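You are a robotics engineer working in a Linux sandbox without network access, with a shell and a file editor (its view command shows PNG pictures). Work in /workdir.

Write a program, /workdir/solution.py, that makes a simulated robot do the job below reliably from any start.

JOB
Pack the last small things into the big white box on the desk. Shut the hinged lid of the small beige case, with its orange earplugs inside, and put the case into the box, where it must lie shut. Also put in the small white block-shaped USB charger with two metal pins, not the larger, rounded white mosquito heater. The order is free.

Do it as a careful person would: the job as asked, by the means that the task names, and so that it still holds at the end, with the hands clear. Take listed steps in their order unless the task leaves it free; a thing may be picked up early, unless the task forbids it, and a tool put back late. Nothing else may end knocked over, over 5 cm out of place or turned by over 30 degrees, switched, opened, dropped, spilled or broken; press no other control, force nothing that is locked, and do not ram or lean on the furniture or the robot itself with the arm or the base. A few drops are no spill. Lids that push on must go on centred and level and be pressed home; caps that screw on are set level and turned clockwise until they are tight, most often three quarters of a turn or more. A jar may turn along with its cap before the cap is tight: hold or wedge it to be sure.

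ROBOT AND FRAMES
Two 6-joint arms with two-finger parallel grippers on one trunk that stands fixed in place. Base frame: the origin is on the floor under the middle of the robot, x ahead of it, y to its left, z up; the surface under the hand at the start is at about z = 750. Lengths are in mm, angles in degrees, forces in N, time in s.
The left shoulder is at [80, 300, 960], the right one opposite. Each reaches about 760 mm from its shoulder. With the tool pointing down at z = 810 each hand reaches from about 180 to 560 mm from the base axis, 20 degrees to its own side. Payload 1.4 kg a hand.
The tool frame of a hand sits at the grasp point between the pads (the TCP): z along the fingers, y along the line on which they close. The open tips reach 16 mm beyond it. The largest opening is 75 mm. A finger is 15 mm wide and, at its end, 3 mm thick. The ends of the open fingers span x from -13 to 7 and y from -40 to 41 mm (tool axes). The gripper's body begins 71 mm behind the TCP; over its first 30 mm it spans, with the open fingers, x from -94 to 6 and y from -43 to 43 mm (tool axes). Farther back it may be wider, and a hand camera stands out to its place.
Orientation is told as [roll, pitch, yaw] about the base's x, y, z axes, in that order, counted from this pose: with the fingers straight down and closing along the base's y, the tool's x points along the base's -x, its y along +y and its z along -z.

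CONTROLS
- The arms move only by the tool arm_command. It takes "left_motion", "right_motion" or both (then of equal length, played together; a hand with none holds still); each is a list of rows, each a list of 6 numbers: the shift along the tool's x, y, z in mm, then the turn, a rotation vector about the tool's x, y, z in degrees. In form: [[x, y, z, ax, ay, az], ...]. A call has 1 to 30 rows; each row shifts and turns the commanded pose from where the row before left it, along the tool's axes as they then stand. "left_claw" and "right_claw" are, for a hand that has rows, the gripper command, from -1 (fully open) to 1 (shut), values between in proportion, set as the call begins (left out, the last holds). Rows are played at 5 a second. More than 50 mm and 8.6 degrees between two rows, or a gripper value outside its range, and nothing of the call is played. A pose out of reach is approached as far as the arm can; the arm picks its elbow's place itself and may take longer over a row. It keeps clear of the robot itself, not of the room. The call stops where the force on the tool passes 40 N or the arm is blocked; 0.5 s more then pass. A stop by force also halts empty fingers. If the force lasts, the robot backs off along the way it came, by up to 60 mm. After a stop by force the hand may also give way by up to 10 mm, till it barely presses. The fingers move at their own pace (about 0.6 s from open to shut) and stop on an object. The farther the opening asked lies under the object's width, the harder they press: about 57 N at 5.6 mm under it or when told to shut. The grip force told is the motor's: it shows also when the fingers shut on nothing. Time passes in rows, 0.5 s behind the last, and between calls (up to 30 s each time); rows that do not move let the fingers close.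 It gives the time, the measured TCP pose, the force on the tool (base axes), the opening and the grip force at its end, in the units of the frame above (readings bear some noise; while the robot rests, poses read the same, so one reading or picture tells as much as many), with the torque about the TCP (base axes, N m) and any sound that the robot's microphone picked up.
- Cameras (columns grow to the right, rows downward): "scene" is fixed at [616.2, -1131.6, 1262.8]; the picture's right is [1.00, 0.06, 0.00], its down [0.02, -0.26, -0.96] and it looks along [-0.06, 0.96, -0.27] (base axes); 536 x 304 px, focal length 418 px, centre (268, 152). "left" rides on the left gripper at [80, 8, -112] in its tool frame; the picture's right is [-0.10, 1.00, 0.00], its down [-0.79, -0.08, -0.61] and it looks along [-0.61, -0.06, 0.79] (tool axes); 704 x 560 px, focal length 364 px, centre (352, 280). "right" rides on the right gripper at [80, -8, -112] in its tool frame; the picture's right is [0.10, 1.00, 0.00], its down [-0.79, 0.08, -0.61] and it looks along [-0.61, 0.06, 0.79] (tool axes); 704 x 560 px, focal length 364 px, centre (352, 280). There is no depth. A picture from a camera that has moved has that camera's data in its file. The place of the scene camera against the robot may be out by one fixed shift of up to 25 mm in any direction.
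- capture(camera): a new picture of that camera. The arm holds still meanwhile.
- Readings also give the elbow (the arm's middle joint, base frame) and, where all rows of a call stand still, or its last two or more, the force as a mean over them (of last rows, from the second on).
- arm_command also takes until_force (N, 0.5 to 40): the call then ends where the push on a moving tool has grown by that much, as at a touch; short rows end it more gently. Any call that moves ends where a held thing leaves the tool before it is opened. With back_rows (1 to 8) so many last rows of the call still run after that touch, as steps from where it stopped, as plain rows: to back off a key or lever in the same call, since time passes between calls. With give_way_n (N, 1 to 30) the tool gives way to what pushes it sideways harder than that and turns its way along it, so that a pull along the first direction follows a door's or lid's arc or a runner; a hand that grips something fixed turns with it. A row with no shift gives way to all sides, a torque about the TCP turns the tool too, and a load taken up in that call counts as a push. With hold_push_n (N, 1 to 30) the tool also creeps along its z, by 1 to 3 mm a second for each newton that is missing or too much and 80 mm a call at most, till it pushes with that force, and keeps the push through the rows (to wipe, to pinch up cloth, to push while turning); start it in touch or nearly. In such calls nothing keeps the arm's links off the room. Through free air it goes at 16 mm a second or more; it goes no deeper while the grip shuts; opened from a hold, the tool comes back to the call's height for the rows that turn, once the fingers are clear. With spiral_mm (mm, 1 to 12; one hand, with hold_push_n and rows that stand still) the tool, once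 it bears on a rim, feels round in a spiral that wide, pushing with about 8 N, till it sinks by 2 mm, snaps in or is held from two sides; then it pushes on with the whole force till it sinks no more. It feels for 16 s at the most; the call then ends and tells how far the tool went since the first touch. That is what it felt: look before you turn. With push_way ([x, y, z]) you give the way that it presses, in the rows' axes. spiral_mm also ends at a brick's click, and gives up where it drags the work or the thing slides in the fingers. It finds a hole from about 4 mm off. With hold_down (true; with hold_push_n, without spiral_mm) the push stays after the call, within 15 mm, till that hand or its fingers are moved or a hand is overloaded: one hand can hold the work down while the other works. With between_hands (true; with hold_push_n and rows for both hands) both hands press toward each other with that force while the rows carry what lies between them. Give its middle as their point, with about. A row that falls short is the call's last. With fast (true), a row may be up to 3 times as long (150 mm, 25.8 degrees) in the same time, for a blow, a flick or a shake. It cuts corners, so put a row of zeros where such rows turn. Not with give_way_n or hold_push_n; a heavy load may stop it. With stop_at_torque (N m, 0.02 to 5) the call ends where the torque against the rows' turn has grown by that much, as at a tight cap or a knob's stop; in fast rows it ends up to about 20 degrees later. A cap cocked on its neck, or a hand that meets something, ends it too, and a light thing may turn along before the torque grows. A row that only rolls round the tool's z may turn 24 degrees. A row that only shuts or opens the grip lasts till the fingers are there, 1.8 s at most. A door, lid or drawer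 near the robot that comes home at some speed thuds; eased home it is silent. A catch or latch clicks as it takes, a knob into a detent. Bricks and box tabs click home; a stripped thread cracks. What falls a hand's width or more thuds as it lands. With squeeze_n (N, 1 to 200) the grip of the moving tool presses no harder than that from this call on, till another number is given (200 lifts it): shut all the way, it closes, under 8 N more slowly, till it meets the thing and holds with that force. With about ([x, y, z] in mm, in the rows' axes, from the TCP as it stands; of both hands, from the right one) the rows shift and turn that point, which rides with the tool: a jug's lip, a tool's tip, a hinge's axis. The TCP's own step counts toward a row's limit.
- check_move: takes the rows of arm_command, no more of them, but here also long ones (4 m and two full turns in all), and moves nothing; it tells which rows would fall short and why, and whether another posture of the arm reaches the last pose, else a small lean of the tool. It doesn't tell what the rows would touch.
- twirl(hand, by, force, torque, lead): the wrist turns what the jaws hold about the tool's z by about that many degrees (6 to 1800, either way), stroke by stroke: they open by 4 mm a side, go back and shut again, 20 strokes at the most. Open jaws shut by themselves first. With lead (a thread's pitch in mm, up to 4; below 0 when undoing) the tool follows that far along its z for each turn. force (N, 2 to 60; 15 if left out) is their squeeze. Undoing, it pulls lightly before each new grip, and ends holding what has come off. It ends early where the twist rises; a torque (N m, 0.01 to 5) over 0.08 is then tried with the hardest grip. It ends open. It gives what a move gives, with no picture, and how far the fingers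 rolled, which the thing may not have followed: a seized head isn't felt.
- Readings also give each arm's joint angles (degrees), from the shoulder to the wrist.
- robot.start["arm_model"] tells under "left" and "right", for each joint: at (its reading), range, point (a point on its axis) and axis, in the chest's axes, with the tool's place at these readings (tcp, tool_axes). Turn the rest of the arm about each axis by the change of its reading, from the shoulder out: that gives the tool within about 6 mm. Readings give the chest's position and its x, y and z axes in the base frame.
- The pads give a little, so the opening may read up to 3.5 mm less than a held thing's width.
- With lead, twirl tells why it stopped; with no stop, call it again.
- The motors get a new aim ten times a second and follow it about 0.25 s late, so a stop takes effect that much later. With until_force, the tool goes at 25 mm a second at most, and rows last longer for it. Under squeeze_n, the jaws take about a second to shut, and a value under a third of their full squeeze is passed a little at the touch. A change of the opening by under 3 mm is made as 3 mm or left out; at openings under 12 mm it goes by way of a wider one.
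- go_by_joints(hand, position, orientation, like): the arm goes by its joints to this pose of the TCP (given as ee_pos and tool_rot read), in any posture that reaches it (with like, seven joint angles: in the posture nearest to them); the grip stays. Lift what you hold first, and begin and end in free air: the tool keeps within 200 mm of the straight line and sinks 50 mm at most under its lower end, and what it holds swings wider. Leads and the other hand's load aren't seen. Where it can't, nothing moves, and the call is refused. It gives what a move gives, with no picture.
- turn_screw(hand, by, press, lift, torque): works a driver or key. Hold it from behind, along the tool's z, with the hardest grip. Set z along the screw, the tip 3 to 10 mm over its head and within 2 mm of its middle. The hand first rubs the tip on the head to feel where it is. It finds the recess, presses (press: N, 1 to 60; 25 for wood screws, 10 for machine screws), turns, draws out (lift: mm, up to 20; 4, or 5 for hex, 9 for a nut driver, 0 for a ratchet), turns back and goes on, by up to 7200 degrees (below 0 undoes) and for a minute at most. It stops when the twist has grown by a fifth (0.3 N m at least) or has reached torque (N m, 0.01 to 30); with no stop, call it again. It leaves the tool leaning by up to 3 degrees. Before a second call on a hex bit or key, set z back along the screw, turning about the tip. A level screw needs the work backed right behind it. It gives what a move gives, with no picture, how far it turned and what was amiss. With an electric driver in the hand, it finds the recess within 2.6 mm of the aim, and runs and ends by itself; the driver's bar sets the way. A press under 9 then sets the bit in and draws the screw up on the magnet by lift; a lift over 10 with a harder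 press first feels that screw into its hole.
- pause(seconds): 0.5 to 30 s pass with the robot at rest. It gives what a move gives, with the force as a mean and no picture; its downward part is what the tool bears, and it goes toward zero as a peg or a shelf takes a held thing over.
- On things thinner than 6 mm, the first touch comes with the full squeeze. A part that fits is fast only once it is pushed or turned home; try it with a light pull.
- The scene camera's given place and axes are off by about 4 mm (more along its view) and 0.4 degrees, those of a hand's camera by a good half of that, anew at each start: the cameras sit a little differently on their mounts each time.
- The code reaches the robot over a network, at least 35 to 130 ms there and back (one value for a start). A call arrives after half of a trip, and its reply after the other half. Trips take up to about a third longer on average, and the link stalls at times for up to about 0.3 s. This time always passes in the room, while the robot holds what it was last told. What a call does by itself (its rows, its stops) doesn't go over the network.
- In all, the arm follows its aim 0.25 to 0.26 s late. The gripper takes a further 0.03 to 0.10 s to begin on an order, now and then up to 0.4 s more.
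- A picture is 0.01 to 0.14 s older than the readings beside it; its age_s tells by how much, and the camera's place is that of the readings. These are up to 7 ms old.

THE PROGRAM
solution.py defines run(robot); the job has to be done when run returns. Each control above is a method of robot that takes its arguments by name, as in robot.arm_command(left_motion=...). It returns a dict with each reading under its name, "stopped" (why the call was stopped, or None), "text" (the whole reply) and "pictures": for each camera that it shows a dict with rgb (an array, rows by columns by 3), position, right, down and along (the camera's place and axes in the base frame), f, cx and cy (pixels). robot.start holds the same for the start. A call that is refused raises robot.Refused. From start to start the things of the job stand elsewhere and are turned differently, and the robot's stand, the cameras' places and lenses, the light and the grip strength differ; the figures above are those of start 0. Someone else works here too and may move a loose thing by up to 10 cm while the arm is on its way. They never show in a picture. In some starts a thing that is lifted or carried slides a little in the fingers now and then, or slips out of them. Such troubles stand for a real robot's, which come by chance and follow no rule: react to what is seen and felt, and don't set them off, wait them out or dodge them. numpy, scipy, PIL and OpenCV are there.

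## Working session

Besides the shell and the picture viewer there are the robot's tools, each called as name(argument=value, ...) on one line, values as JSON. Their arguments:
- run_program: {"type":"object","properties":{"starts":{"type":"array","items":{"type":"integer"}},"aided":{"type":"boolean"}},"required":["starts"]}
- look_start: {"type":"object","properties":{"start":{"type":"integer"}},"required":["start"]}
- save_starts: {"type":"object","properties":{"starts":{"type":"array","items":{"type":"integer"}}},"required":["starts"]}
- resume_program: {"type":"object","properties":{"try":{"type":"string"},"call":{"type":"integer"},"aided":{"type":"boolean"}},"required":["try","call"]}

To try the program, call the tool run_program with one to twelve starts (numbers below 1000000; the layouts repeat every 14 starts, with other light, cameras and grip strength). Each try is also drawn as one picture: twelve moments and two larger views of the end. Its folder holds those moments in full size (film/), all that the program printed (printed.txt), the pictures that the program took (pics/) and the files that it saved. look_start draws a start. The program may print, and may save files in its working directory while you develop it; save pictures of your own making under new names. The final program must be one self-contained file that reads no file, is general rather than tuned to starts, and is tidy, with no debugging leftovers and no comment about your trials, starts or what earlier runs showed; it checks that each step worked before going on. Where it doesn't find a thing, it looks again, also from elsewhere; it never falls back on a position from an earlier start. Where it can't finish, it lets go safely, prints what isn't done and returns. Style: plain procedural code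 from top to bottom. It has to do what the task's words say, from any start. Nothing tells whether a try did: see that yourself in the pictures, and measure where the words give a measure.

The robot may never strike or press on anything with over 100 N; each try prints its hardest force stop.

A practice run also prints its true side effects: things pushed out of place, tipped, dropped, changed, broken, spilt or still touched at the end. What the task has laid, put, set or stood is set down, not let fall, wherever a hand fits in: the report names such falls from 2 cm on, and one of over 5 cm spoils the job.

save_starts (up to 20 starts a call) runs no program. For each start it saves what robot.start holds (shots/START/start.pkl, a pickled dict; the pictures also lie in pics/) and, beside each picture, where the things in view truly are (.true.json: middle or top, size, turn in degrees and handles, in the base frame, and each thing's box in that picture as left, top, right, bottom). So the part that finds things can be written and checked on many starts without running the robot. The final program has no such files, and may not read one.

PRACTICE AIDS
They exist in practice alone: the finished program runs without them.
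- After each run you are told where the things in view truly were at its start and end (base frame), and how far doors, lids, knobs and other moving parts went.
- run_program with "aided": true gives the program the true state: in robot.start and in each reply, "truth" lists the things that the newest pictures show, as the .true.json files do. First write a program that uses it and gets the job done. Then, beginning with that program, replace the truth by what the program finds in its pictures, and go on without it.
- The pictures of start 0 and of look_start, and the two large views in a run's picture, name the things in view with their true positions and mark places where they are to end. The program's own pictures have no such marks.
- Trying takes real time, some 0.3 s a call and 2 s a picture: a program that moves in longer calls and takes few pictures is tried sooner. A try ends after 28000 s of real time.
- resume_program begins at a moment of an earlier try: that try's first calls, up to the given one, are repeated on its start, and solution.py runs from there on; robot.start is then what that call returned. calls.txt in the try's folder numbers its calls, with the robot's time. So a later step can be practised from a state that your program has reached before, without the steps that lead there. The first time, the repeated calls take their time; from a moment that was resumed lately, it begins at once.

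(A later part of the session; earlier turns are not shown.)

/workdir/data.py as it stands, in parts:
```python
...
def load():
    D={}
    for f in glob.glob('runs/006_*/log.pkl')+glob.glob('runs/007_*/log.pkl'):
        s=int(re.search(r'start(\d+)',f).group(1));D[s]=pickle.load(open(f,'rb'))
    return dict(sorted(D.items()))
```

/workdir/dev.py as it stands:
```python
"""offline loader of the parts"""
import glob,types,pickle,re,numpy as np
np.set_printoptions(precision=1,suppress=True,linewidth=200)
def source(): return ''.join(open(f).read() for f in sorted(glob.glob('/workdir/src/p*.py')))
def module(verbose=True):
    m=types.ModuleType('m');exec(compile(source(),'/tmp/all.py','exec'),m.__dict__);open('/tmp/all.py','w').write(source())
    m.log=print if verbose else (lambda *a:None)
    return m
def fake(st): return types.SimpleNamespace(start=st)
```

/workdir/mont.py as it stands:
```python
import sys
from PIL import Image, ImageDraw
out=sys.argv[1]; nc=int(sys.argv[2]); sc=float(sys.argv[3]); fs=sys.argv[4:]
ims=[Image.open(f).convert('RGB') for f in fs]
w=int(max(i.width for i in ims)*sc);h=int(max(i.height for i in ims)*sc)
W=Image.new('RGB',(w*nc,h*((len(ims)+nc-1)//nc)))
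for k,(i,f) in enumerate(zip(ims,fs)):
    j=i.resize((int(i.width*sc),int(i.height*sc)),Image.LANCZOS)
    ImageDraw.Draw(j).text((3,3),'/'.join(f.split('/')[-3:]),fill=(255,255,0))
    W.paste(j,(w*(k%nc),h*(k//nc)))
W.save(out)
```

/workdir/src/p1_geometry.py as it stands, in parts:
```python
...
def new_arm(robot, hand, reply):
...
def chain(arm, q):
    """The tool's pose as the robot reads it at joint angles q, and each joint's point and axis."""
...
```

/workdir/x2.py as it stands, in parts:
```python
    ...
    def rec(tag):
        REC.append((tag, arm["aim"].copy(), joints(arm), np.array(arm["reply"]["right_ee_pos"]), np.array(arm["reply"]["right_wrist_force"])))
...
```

```bash
cd /workdir; cat > t23.py <<'E'
import pickle,sys,numpy as np
np.set_printoptions(precision=1,suppress=True,linewidth=220)
for c,run in enumerate(sys.argv[1:]):
    R=pickle.load(open(run+'/rec.pkl','rb'))
    aim=np.array([r[1] for r in R]);q=np.array([r[2] for r in R]);z=np.array([r[3][2] for r in R])
    for b in (0,42,84):
        print(run,R[b][0],q[b])
        s=slice(b,b+42)
        for j in (1,2,3):
            d=(aim-q)[s,j]
            print(' j%d small'%j,d[:19],'\n    ramp',' | '.join(' '.join('%.1f'%v for v in d[19+4*i:23+4*i]) for i in range(6)))
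        print(' daim ramp',np.diff(aim[s],axis=0)[18,:])
        print(' dz',np.diff(z[s]).round(0).astype(int))
E
python3 t23.py runs/011_start1 runs/011_start3
```

```text
runs/011_start1 A arrive [ 22.   56.5  30.3  43.2 107.1  14. ]
 j1 small [ 0.  -0.8 -0.6 -0.8 -0.5 -0.9 -1.  -0.6 -0.8 -0.7 -0.4 -0.2  0.1  0.5  0.8  1.1  1.6  1.5  1.6] 
    ramp -1.1 -0.8 0.2 0.7 | -1.4 -1.0 0.1 0.6 | -0.7 -1.0 0.2 1.5 | -0.6 -0.3 0.7 1.5 | -0.9 -1.0 0.1 1.5 | -0.9 -0.6 -0.6
 j2 small [-0.2  0.1 -0.5 -0.4 -0.9 -0.1  0.1 -0.8 -0.1 -0.6 -1.6 -1.8 -1.3 -1.7 -2.  -2.2 -2.3 -2.1 -2.3] 
    ramp -0.4 -0.2 -1.5 -0.6 | -0.1 -0.3 -1.5 -0.7 | -0.3 0.1 -1.2 -2.3 | -0.3 -0.6 -2.2 -2.1 | 0.2 0.9 -1.2 -2.1 | -0.3 -0.5 -0.5
 j3 small [ 0.5 -0.1  0.3  0.2  0.5 -0.  -0.1  0.5  0.1  0.4  1.1  1.4  1.1  1.3  1.4  1.6  1.7  1.5  1.6] 
    ramp 0.1 0.1 1.1 0.7 | -0.1 0.1 1.4 0.8 | 0.2 -0.1 1.1 1.6 | 0.0 0.2 1.5 1.7 | -0.1 -0.4 1.0 1.4 | -0.2 0.1 0.1
 daim ramp [-0.  -3.  11.5 -8.5 -0.  -0. ]
 dz [-11  -6  -4  -3  -2  -4  -3  -1  -5   1   5   8   5   5   6   7   4   3 -45 -21  30  36 -47 -21  32  33 -37 -26  31  34 -38 -24  29  34 -39 -22  25  36 -43   3   0]
runs/011_start1 B arrive [ 37.5  73.6  23.9  86.2  74.7 -50.8]
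 j1 small [1.2 0.7 0.9 1.2 1.3 1.3 1.1 1.1 1.2 1.2 1.2 1.4 1.6 1.7 1.8 2.  2.1 2.3 2.2] 
    ramp 1.3 1.7 1.0 2.2 | 1.2 2.0 1.2 2.5 | 1.3 2.1 1.4 2.6 | 1.4 2.2 1.4 1.7 | 1.2 1.9 1.3 2.3 | 1.2 1.2 1.2
 j2 small [-0.2 -0.4 -0.5 -1.2 -1.6 -1.2 -0.9 -0.6 -0.7 -0.6 -1.3 -1.8 -2.3 -1.8 -2.6 -2.1 -2.7 -0.7 -1.3] 
    ramp -1.3 1.3 1.0 -2.8 | -0.2 0.1 -0.6 -2.4 | -0.2 -0.6 -2.1 -1.5 | -0.5 -1.2 -1.9 0.4 | -0.7 -1.2 -1.9 -1.4 | -1.6 -1.6 -1.5
 j3 small [ 0.  -0.2 -0.2  0.1  0.4  0.2  0.2 -0.1  0.  -0.1  0.4  0.5  0.9  0.9  1.   1.   1.1  0.3  0.5] 
    ramp 0.3 -0.9 -0.7 1.2 | -0.3 -0.4 -0.2 1.0 | -0.3 -0.1 0.8 0.7 | -0.1 0.2 0.5 -0.6 | -0.1 0.2 0.8 0.6 | 0.2 0.2 0.2
 daim ramp [ 0.  -0.6  7.  -6.3  0.   0. ]
 dz [ -7  -2  -3  -4  -2  -3  -2  -4  -2   0   2   3   5   1   6   3  12   0 -32 -12  18  19 -22 -18  16  28 -26 -20  14  36 -30 -22  16  37 -34 -21  17  35 -34   0   0]
runs/011_start1 C arrive [ 11.2  31.7  71.3  66.3  50.2 -75.3]
 j1 small [0.5 0.5 0.5 0.6 0.5 0.7 0.7 0.8 0.9 0.9 0.9 0.8 0.7 0.7 0.6 0.7 0.6 0.6 0.6] 
    ramp 0.9 1.7 0.9 1.0 | 1.3 2.0 1.2 1.0 | 1.2 2.1 1.3 1.0 | 1.2 1.9 1.1 0.9 | 1.1 1.8 1.0 0.9 | 1.1 1.1 1.1
 j2 small [ 0.7  0.9  0.8  0.7  0.8  1.   1.1  1.   0.8  0.7  0.1  0.1 -0.   0.3 -0.  -0.   0.   0.1  0.1] 
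    ramp 1.3 1.0 -0.2 -0.7 | 0.6 1.1 0.3 0.4 | 0.6 0.6 -0.3 0.2 | 0.9 1.0 -0.2 -0.0 | 1.1 1.3 0.1 0.1 | 0.9 0.9 0.9
 j3 small [-0.9 -1.1 -1.2 -1.1 -1.  -1.2 -1.4 -1.2 -1.3 -1.2 -0.8 -0.6 -0.6 -0.7 -0.7 -0.7 -0.9 -0.7 -0.8] 
    ramp -1.6 -1.3 -0.7 -0.2 | -1.1 -1.4 -1.0 -1.0 | -1.2 -1.2 -0.5 -0.9 | -1.4 -1.5 -0.6 -0.7 | -1.5 -1.3 -0.6 -0.8 | -1.2 -1.2 -1.2
 daim ramp [ 0.   0.3  5.1 -5.5  0.   0. ]
 dz [ -2  -3  -3  -2  -2  -2  -3  -3  -3   0   2   2   4   1   3   4   3   3 -18 -20  13  24 -17 -17  16  23 -22 -19  15  25 -20 -20  14  23 -18 -19  14  24 -19   0   0]
runs/011_start3 A arrive [ 21.8  56.2  28.7  45.1 107.   14. ]
 j1 small [ 0.3  0.3 -0.1 -0.1 -0.3 -0.5 -0.4 -0.6 -0.7 -0.8 -0.5 -0.4 -0.5 -0.3 -0.2 -0.3 -0.1 -0.2  0.3] 
    ramp -0.6 -0.8 -0.6 0.1 | -0.9 -0.9 -0.8 -0.1 | -0.8 -1.0 -0.7 0.2 | -0.8 -0.6 -0.4 0.4 | -0.6 -0.8 -0.7 0.1 | -0.6 -0.6 -0.6
 j2 small [ 1.6  0.3  1.4  1.5  1.5  1.2  0.9  1.2  1.3  1.5  0.4 -0.4  0.3 -0.3 -0.5  0.5  0.1  0.8 -0.6] 
    ramp -0.8 0.6 -0.8 1.4 | -0.5 0.7 0.1 1.8 | 0.7 1.4 -0.2 0.8 | 0.6 0.1 -0.7 0.0 | 1.1 1.7 0.9 0.3 | -0.3 -0.3 -0.3
 j3 small [-1.5 -0.6 -1.  -1.3 -1.3 -1.1 -0.8 -1.1 -1.1 -1.2 -0.4  0.2 -0.   0.2  0.3 -0.4 -0.1 -0.6  0.4] 
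    ramp -0.6 -0.8 0.3 -0.5 | -0.8 -0.9 -0.1 -0.6 | -0.7 -1.2 -0.1 -0.3 | -0.9 -0.6 0.3 -0.2 | -0.9 -1.3 -0.6 -0.3 | -0.8 -0.8 -0.8
 daim ramp [-0.  -3.  11.4 -8.4 -0.  -0. ]
 dz [ -9   0  -4  -5  -6  -4  -3  -3  -4   0   0   7   1   4   7   2   6   0 -39 -18  21  45 -49 -16  23  43 -40 -24  20  40 -37 -26  25  37 -30 -24  22  31 -39   0   0]
runs/011_start3 B arrive [ 37.7  75.8  18.8  88.5  74.9 -50.4]
 j1 small [-1.  -0.   1.6  1.2  1.3  1.7  2.2  2.4  1.9  1.2  1.2  0.6  0.6  0.3  0.2 -0.3 -0.1 -0.5 -1.7] 
    ramp 2.3 1.2 -0.4 -1.1 | 2.2 1.4 -0.6 -1.0 | 1.8 1.2 -0.7 -1.4 | 1.4 1.5 -0.4 -2.3 | 1.0 1.6 -0.3 -0.5 | 1.6 1.6 1.6
 j2 small [ 4.8  1.6 -1.2  1.4  1.8  1.5  0.6  0.9  0.5  1.6  0.8  1.5  1.   1.2  1.2  1.7  1.3  1.9  4.4] 
    ramp 0.4 0.4 2.1 2.2 | -0.6 1.2 1.3 3.3 | -0.0 2.0 2.4 3.8 | 1.3 1.3 1.2 4.5 | 2.3 1.4 1.5 1.6 | 0.6 0.5 0.5
 j3 small [-2.2 -0.6  0.6 -0.6 -0.8 -0.5  0.1 -0.2 -0.1 -0.9 -0.1 -0.4 -0.1 -0.2 -0.2 -0.5 -0.3 -0.5 -2. ] 
    ramp 0.7 -0.6 -0.5 -0.8 | 0.3 -0.5 -0.4 -1.2 | 0.0 -1.0 -0.8 -1.2 | -0.3 -0.5 -0.3 -2.0 | -1.1 -0.7 -0.3 -0.2 | 0.1 -0.0 -0.0
 daim ramp [ 0.  -0.6  7.  -6.3  0.   0. ]
 dz [ -8  -2   4   0  -1  -3   0  -8  -5   0   1   1   1   2   1   3   2   3  -9 -33  19  20 -10 -23   9  29 -15 -22  11  25 -12 -24  10  22  -7 -24  10  24 -12  -1   0]
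runs/011_start3 C arrive [ 11.4  33.   72.9  65.1  50.2 -74.7]
 j1 small [-0.9 -0.9 -0.8 -0.7 -0.6 -0.5 -0.5 -0.4 -0.4 -0.3 -0.4 -0.4 -0.5 -0.6 -0.4 -0.5 -0.5 -0.5 -0.4] 
    ramp -0.1 0.8 -0.1 -0.4 | 0.0 0.9 0.0 -0.4 | 0.0 0.9 0.0 -0.4 | 0.1 0.8 -0.1 -0.4 | 0.0 0.8 -0.1 -0.5 | -0.0 -0.0 -0.0
 j2 small [-0.7 -0.1  0.5  0.4  0.3  0.4  0.3  0.4  0.6  0.4 -0.1 -0.7 -0.5 -0.7 -0.6 -0.6 -0.5 -0.5 -0.5] 
    ramp -0.1 0.4 -0.9 -0.8 | 0.0 -0.0 -0.7 -0.8 | 0.1 0.1 -0.7 -0.9 | 0.3 0.5 -0.7 -1.0 | 0.3 0.5 -0.5 -0.8 | 0.1 0.1 0.1
 j3 small [ 0.2  0.  -0.1 -0.2 -0.1 -0.1 -0.2 -0.2 -0.2 -0.2  0.3  0.6  0.4  0.4  0.4  0.5  0.3  0.3  0.3] 
    ramp 0.2 -0.3 0.5 0.5 | -0.1 -0.1 0.5 0.4 | -0.1 -0.2 0.3 0.5 | -0.5 -0.4 0.4 0.6 | -0.3 -0.2 0.4 0.4 | -0.2 -0.2 -0.2
 daim ramp [ 0.   0.4  5.1 -5.5  0.   0. ]
 dz [  0   0  -3  -3  -2  -3  -2  -1  -3   0   0   4   2   4   3   3   3   3 -20 -16  12  23 -18 -19  15  22 -18 -19  15  21 -16 -19  13  22 -16 -19  14  22 -18   0   0]
```

```bash
cd /workdir; cat > t24.py <<'E'
import pickle,sys,numpy as np
from dev import *
m=module(False)
np.set_printoptions(precision=2,suppress=True,linewidth=220)
st,D=pickle.load(open(sys.argv[1]+'/dump.pkl','rb'))
arm=m.new_arm(fake(st),'right',st)
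for i in range(int(sys.argv[2]),int(sys.argv[3])):
    d=D[i-1]
    if d[0]!='move': continue
    q=np.array(d[3]['right_joint angles'])[m.JOINTS]
    p,R=m.chain(arm,q)[:2]
    print(i,d[2][:4],(d[2]-q), 'read-model',(np.array(d[3]['right_ee_pos'])-p).round(1),'aim-read',(m.chain(arm,d[2])[0]-p).round(1), d[3]['right_ft_torque'])
E
python3 t24.py runs/010_start1 65 75; python3 t24.py runs/010_start1 127 139
```

```text
65 [23.44 34.83 68.44 33.32] [-0.16 -1.47  0.24 -0.58 -0.5  -0.47] read-model [-0.2  0.2  0.5] aim-read [ 1.  -0.1 13.4] [0.04, -0.06, -0.05]
67 [20.11 55.14 46.33 30.22] [-0.19 -0.06  0.73 -0.78 -0.42 -0.5 ] read-model [-0.2  0.4 -0.2] aim-read [ 0.7 -1.1 -2.5] [0.02, 0.02, -0.06]
69 [18.99 69.02 24.21 38.52] [-0.31 -0.08  0.61 -0.08 -0.54 -0.4 ] read-model [ 0.1 -0.2  0.8] aim-read [-0.4 -2.6 -3.2] [0.04, -0.09, -0.03]
70 [18.8  67.61 24.26 38.74] [-0.2  -2.69  5.26 -3.06 -0.19 -0.32] read-model [-0.1  0.1 -0. ] aim-read [ 0.3 -2.   1.8] [0.03, -0.03, -0.01]
71 [18.9  69.   24.77 38.27] [-0.2  -0.6   1.27 -1.03  0.04 -0.04] read-model [ 0.1 -0.3  0.1] aim-read [ 1.4 -2.   0.6] [0.02, -0.01, 0.01]
72 [18.91 67.28 24.33 38.09] [-0.09 -1.42  3.43 -2.21  0.04  0.14] read-model [ 0.1 -0.   0.1] aim-read [ 0.6 -0.9 -2. ] [0.0, -0.03, 0.03]
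73 [19.02 69.17 25.19 37.95] [-0.08 -0.33 -1.71  0.65  0.06  0.02] read-model [ 0.  -0.3 -0.2] aim-read [ 3.1 -0.1 13.9] [-0.02, 0.1, 0.06]
74 [52.62 51.42 72.01 40.2 ] [-0.08  2.72 -0.99  1.7  -0.82  0.99] read-model [-0.   0.1 -0. ] aim-read [ -5.6  -4.5 -20.9] [0.0, 0.03, 0.01]
127 [23.72 70.04 25.33 28.16] [-0.18  1.34 -1.27  0.06 -0.48 -0.3 ] read-model [0.4 0.2 0.5] aim-read [ 2.1 -0.2 -6.7] [0.0, -0.07, -0.03]
128 [23.48 73.13 26.66 25.83] [-0.12  0.83 -0.14 -0.77 -0.27  0.29] read-model [0.1 0.  0.9] aim-read [ 1.8  0.3 -6.5] [-0.01, -0.05, 0.04]
129 [23.48 73.11 26.09 25.27] [-0.12  0.41  0.09 -1.13 -0.19  0.33] read-model [-0.1 -0.4  0.4] aim-read [ 2.8  0.5 -2.1] [0.0, -0.01, -0.06]
130 [23.48 71.95 26.04 25.19] [-0.12 -0.25 -0.96 -0.51 -0.12  0.17] read-model [-0.2 -0.5 -0.1] aim-read [ 4.3  0.8 11.7] [-0.04, 0.09, -0.02]
131 [23.3  77.18 26.45 23.03] [-0.1   2.08 -2.55  0.73 -0.28  0.46] read-model [-0.2 -0.3  0.5] aim-read [ 1.6  0.6 -8. ] [-0.12, 0.11, -0.02]
132 [23.24 80.18 26.11 22.99] [-0.06  2.48 -4.09  1.59 -0.17  0.3 ] read-model [-0.3 -0.2 -0.4] aim-read [ 2.6  1.1 -4.1] [-0.02, 0.03, 0.03]
133 [23.29 78.94 24.75 23.35] [-0.11  0.54  0.55 -0.95 -0.17  0.22] read-model [-0.  -0.5  0.3] aim-read [ 0.4 -0.5 -7.7] [0.01, -0.06, 0.01]
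134 [23.26 80.79 25.68 23.49] [-0.04  1.39 -2.52  0.89 -0.03  0.1 ] read-model [-0.2 -0.  -0.1] aim-read [ 2.2  0.5 -0.7] [-0.01, -0.03, -0.05]
135 [23.31 78.57 24.69 23.7 ] [-0.09  0.47 -2.21  0.5   0.08  0.06] read-model [ 0.3 -0.3  0.8] aim-read [4.5 0.6 9.2] [0.01, 0.09, 0.01]
136 [23.34 80.66 26.03 23.03] [-0.16  1.66 -1.47 -0.07 -0.07  0.31] read-model [ 0.3 -0.4  0.2] aim-read [ 1.5 -1.  -8.6] [0.03, 0.12, 0.01]
137 [23.31 82.61 23.01 24.87] [ 0.01  2.01 -3.09  1.07 -0.08  0.61] read-model [-0.  -0.3 -0. ] aim-read [ 1.3  1.4 -4.3] [0.0, -0.01, 0.01]
138 [23.31 82.61 23.01 24.87] [ 0.01  1.81 -1.69  0.37 -0.08  0.11] read-model [-0.3 -0.4  0.1] aim-read [ -0.5   0.2 -10.1] [0.03, -0.06, 0.01]
```

```bash
cd /workdir; python3 mont.py m.png 3 0.75 runs/010_start1/pics/{020,041,063,068,105,143}_right.png; grep -B4 "LOOK" runs/010_start1/log.txt | grep "blob\|LOOK" | sed -n 17,48p | sed 's/array(//g' | cut -c1-170
```

```text
  blob [ 497. -136.] [('char', 0.84, 0.99), ('char', 0.81, 0.99), ('char', 0.79, 0.99), ('case', 0.71, 0.6)]
   @14 LOOK True {'case': ('case', [477. ,  47.5,  -0.4, 100.3,   0.1]), 1.0), 'charger': ('char', [ 495.9, -140.1,   90.9,    0. ,    0.1]), 0.99)}
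  blob [491.  52.] [('case', 0.9, 0.96), ('case', 0.8, 0.96), ('case', 0.77, 0.96)]
   @16 LOOK True {'case': ('case', [473. ,  47.8,  -0.7,  99.3,   2.9]), 0.96)}
  blob [435.  62.] [('case', 0.83, 0.87), ('case', 0.85, 0.74), ('case', 0.72, 0.53), ('case', 0.8, 0.5)]
   @33 LOOK True {'case': ('case', [430.8,  58.2, 344. ,  78.2,   1.8]), 0.87)}
  blob [438.  62.] [('case', 0.82, 0.91), ('case', 0.84, 0.77), ('case', 0.7, 0.63), ('case', 0.72, 0.0)]
   @35 LOOK True {'case': ('case', [430.7,  57.3, 343.5,  77.6,   3.2]), 0.91)}
  blob [428.  57.] [('case', 0.82, 0.9), ('case', 0.87, 0.9), ('case', 0.94, 0.9), ('case', 0.86, 0.9)]
   @49 LOOK True {'case': ('case', [429.4,  59.1, 162. ,   0.5,   0.3]), 0.9)}
  blob [419.  73.] [('case', 0.56, 0.41), ('case', 0.56, 0.25), ('case', 0.56, 0.0)]
   @51 LOOK True {}
  blob [428.  57.] [('case', 0.82, 0.9), ('case', 0.87, 0.9), ('case', 0.94, 0.88), ('case', 0.86, 0.88)]
   @53 LOOK True {'case': ('case', [429.2,  59.8, 162. ,   0.4,   0.2]), 0.88)}
  blob [419.  71.] [('case', 0.61, 0.41), ('case', 0.62, 0.36), ('case', 0.58, 0.36), ('case', 0.6, 0.31)]
   @55 LOOK True {}
  blob [428.  57.] [('case', 0.82, 0.9), ('case', 0.86, 0.9), ('case', 0.94, 0.88), ('case', 0.86, 0.88)]
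   @57 LOOK True {'case': ('case', [429. ,  59.5, 162.1,   0. ,   0.1]), 0.88)}
  blob [417.  67.] [('case', 0.61, 0.66), ('case', 0.63, 0.44), ('case', 0.59, 0.41), ('case', 0.59, 0.33)]
   @59 LOOK True {'case': ('case', [427.1,  57.8, 162.6,   2.2,  -1.4]), 0.66)}
   @66 LOOK True {}
   @68 LOOK True {}
  blob [431.  57.] [('case', 0.83, 0.94), ('case', 0.87, 0.94), ('case', 0.92, 0.89), ('case', 0.85, 0.88)]
  blob [ 496. -138.] [('char', 0.73, 0.9), ('char', 0.73, 0.89), ('char', 0.72, 0.89), ('case', 0.71, 0.71)]
   @81 LOOK True {'case': ('case', [431.5,  57.5, 342.1,  -0.9,   0. ]), 0.94), 'charger': ('char', [ 495.3, -143.1,   90.3,    0. ,    0. ]), 0.9)}
  blob [428.  58.] [('case', 0.82, 0.91), ('case', 0.87, 0.91), ('case', 0.95, 0.9), ('case', 0.87, 0.88)]
   @83 LOOK True {'case': ('case', [429.4,  60.4, 162.2,  -0.5,  -0. ]), 0.9)}
  blob [419.  71.] [('case', 0.6, 0.62), ('case', 0.63, 0.44), ('case', 0.56, 0.37), ('case', 0.57, 0.32)]
   @85 LOOK True {'case': ('case', [429.7,  57.8, 162. ,   2.4,  -1.7]), 0.62)}
   @95 LOOK True {}
   @97 LOOK True {}
   @113 LOOK True {}
```

View /workdir/m.png

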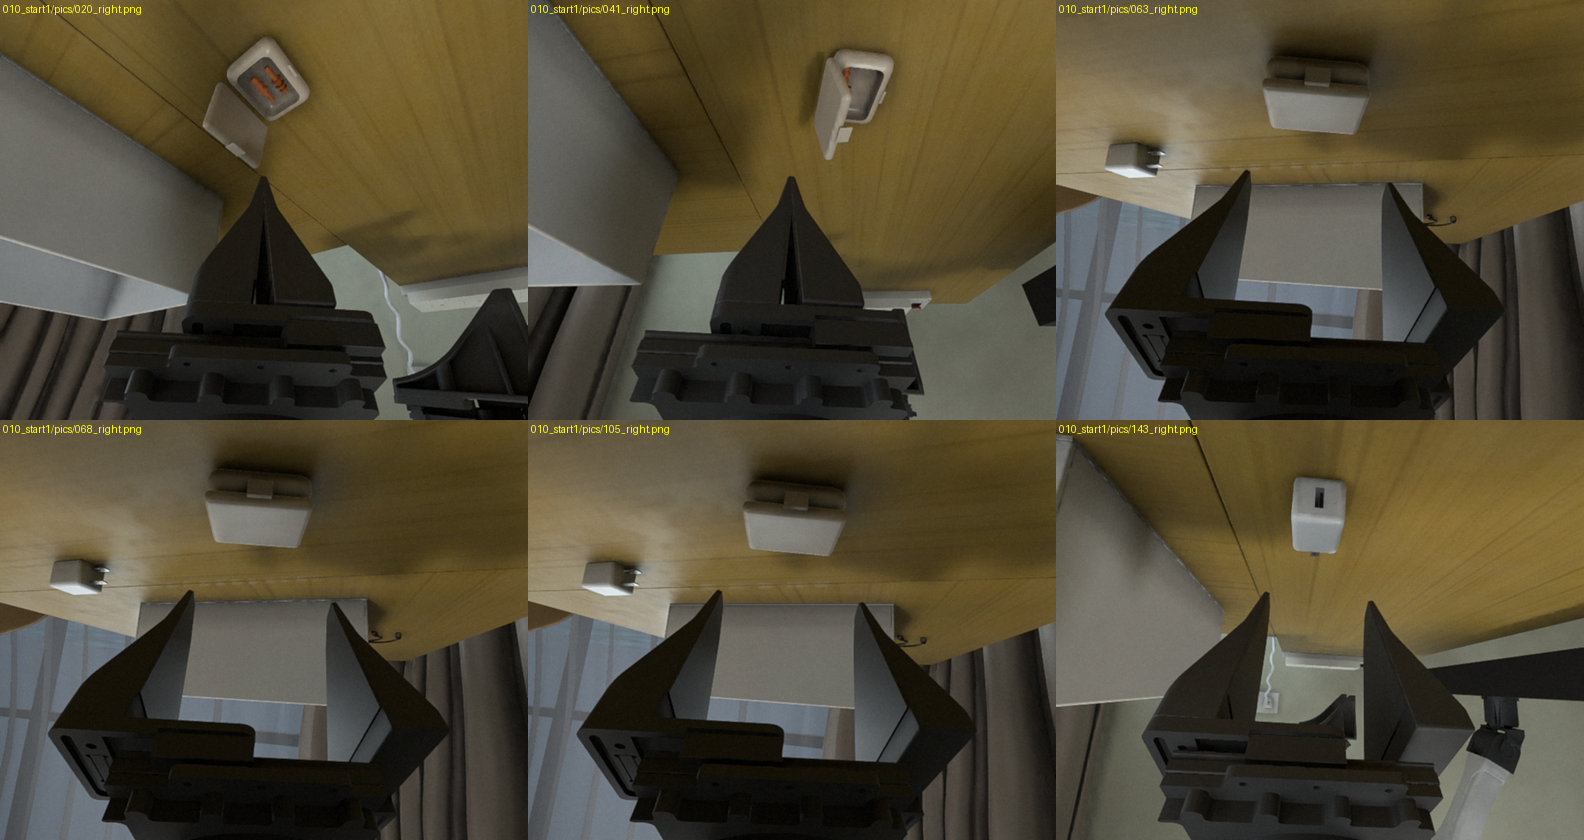

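```bash
cd /workdir; cat t18.py; cat data.py | head -40; time python3 t18.py 2>&1 | tail -40
```

```text
from dev import *
import time
m=module(True);st=pickle.load(open('shots/1/start.pkl','rb'))
arm=m.new_arm(fake(st),'right',st)
def show(q):
    p,R=m.chain(arm,q)[:2];return '%s %s %s'%(p,m.Rotation.from_matrix(R@np.diag([-1,1,-1])).as_euler('xyz',True),q)
for box in([736,-13,-1.],[748,-10,-1.],[760,-13,-1]):
  arm['boxes']=[np.array(box,float)];print(box)
  for ws in((64,40),(40,64)):
    taken=[]
    for w in ws:
        t=time.time();P=m.plan_entry(arm,w,taken)
        if P is None: print('none');continue
        taken.append(m.to_box(arm,m.chain(arm,P[-1])[0]));print('  ',w,show(P[-1]),m.clearance(arm,P,w),'%.1fs'%(time.time()-t))
import pickle,glob,re
import numpy as np
def load():
    D={}
    for f in glob.glob('runs/006_*/log.pkl')+glob.glob('runs/007_*/log.pkl'):
        s=int(re.search(r'start(\d+)',f).group(1));D[s]=pickle.load(open(f,'rb'))
    return dict(sorted(D.items()))
[736, -13, -1.0]
   64 [689.5 -92.2 789.9] [  9.3 -41.8  -7.2] [19.1 80.9 24.  33.2 98.5 19.5] [42.7 34.4 25.  15.8  8.3  8.3  6.3  4.   4. ] 0.5s
   40 [701.1 -41.5 800.7] [ 10.8 -50.3  -5.1] [ 23.6  82.   24.   23.8 101.4  18.2] [63.  55.4 48.1 35.4 20.  12.1  6.6  4.5  4. ] 0.5s
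   40 [ 688.2 -107.   788.7] [  6.  -41.1  -4.9] [18.3 80.7 24.  34.8 99.3 17.5] [40.7 32.1 23.6 15.5  7.5  6.   5.6  4.6  4. ] 0.5s
   64 [697.8 -55.9 797.2] [ 10.3 -47.7  -5.6] [ 22.3  81.7  24.   26.7 100.6  18.7] [62.9 55.2 45.6 33.1 18.3 11.5  6.5  4.5  4. ] 0.5s
[748, -10, -1.0]
   64 [708.4 -89.1 796.4] [ 10.1 -47.1  -5.8] [18.9 81.6 24.  27.  98.1 16.7] [48.  38.3 27.7 17.4  7.7  7.   6.5  4.5  4. ] 0.5s
   40 [709.9 -37.2 832. ] [ 11.5 -53.2   4.7] [21.9 79.6 24.  22.4 92.3 10.2] [79.4 69.5 58.8 51.  37.8 25.1 17.2  9.9  4. ] 0.4s
   40 [ 705.1 -101.1  794.2] [  9.8 -45.2  -7.5] [18.1 81.3 24.  29.3 98.6 18. ] [46.9 37.4 27.5 18.   8.9  6.6  6.1  4.4  4. ] 0.5s
   64 [716.5 -50.4 805.2] [ 11.6 -53.5  -4.5] [ 22.2  82.6  24.   19.7 100.   15.8] [55.7 49.7 44.  35.5 22.1 12.5  6.7  4.6  4. ] 0.6s
[760, -13, -1]
   64 [725.4 -96.1 802.5] [  7.1 -52.2  -3. ] [ 18.6  82.3  24.   21.8 100.   13.3] [51.4 39.6 28.5 17.8  7.5  4.3  4.3  4.3  4. ] 0.7s
none
   40 [ 722.1 -106.2  800.1] [  8.4 -50.2  -6.3] [ 17.8  82.   24.   24.1 100.2  15.4] [50.5 39.3 28.9 18.9  9.3  6.1  5.4  4.4  4. ] 0.5s
none
real	0m6.299s
user	0m6.973s
sys	0m0.036s
```

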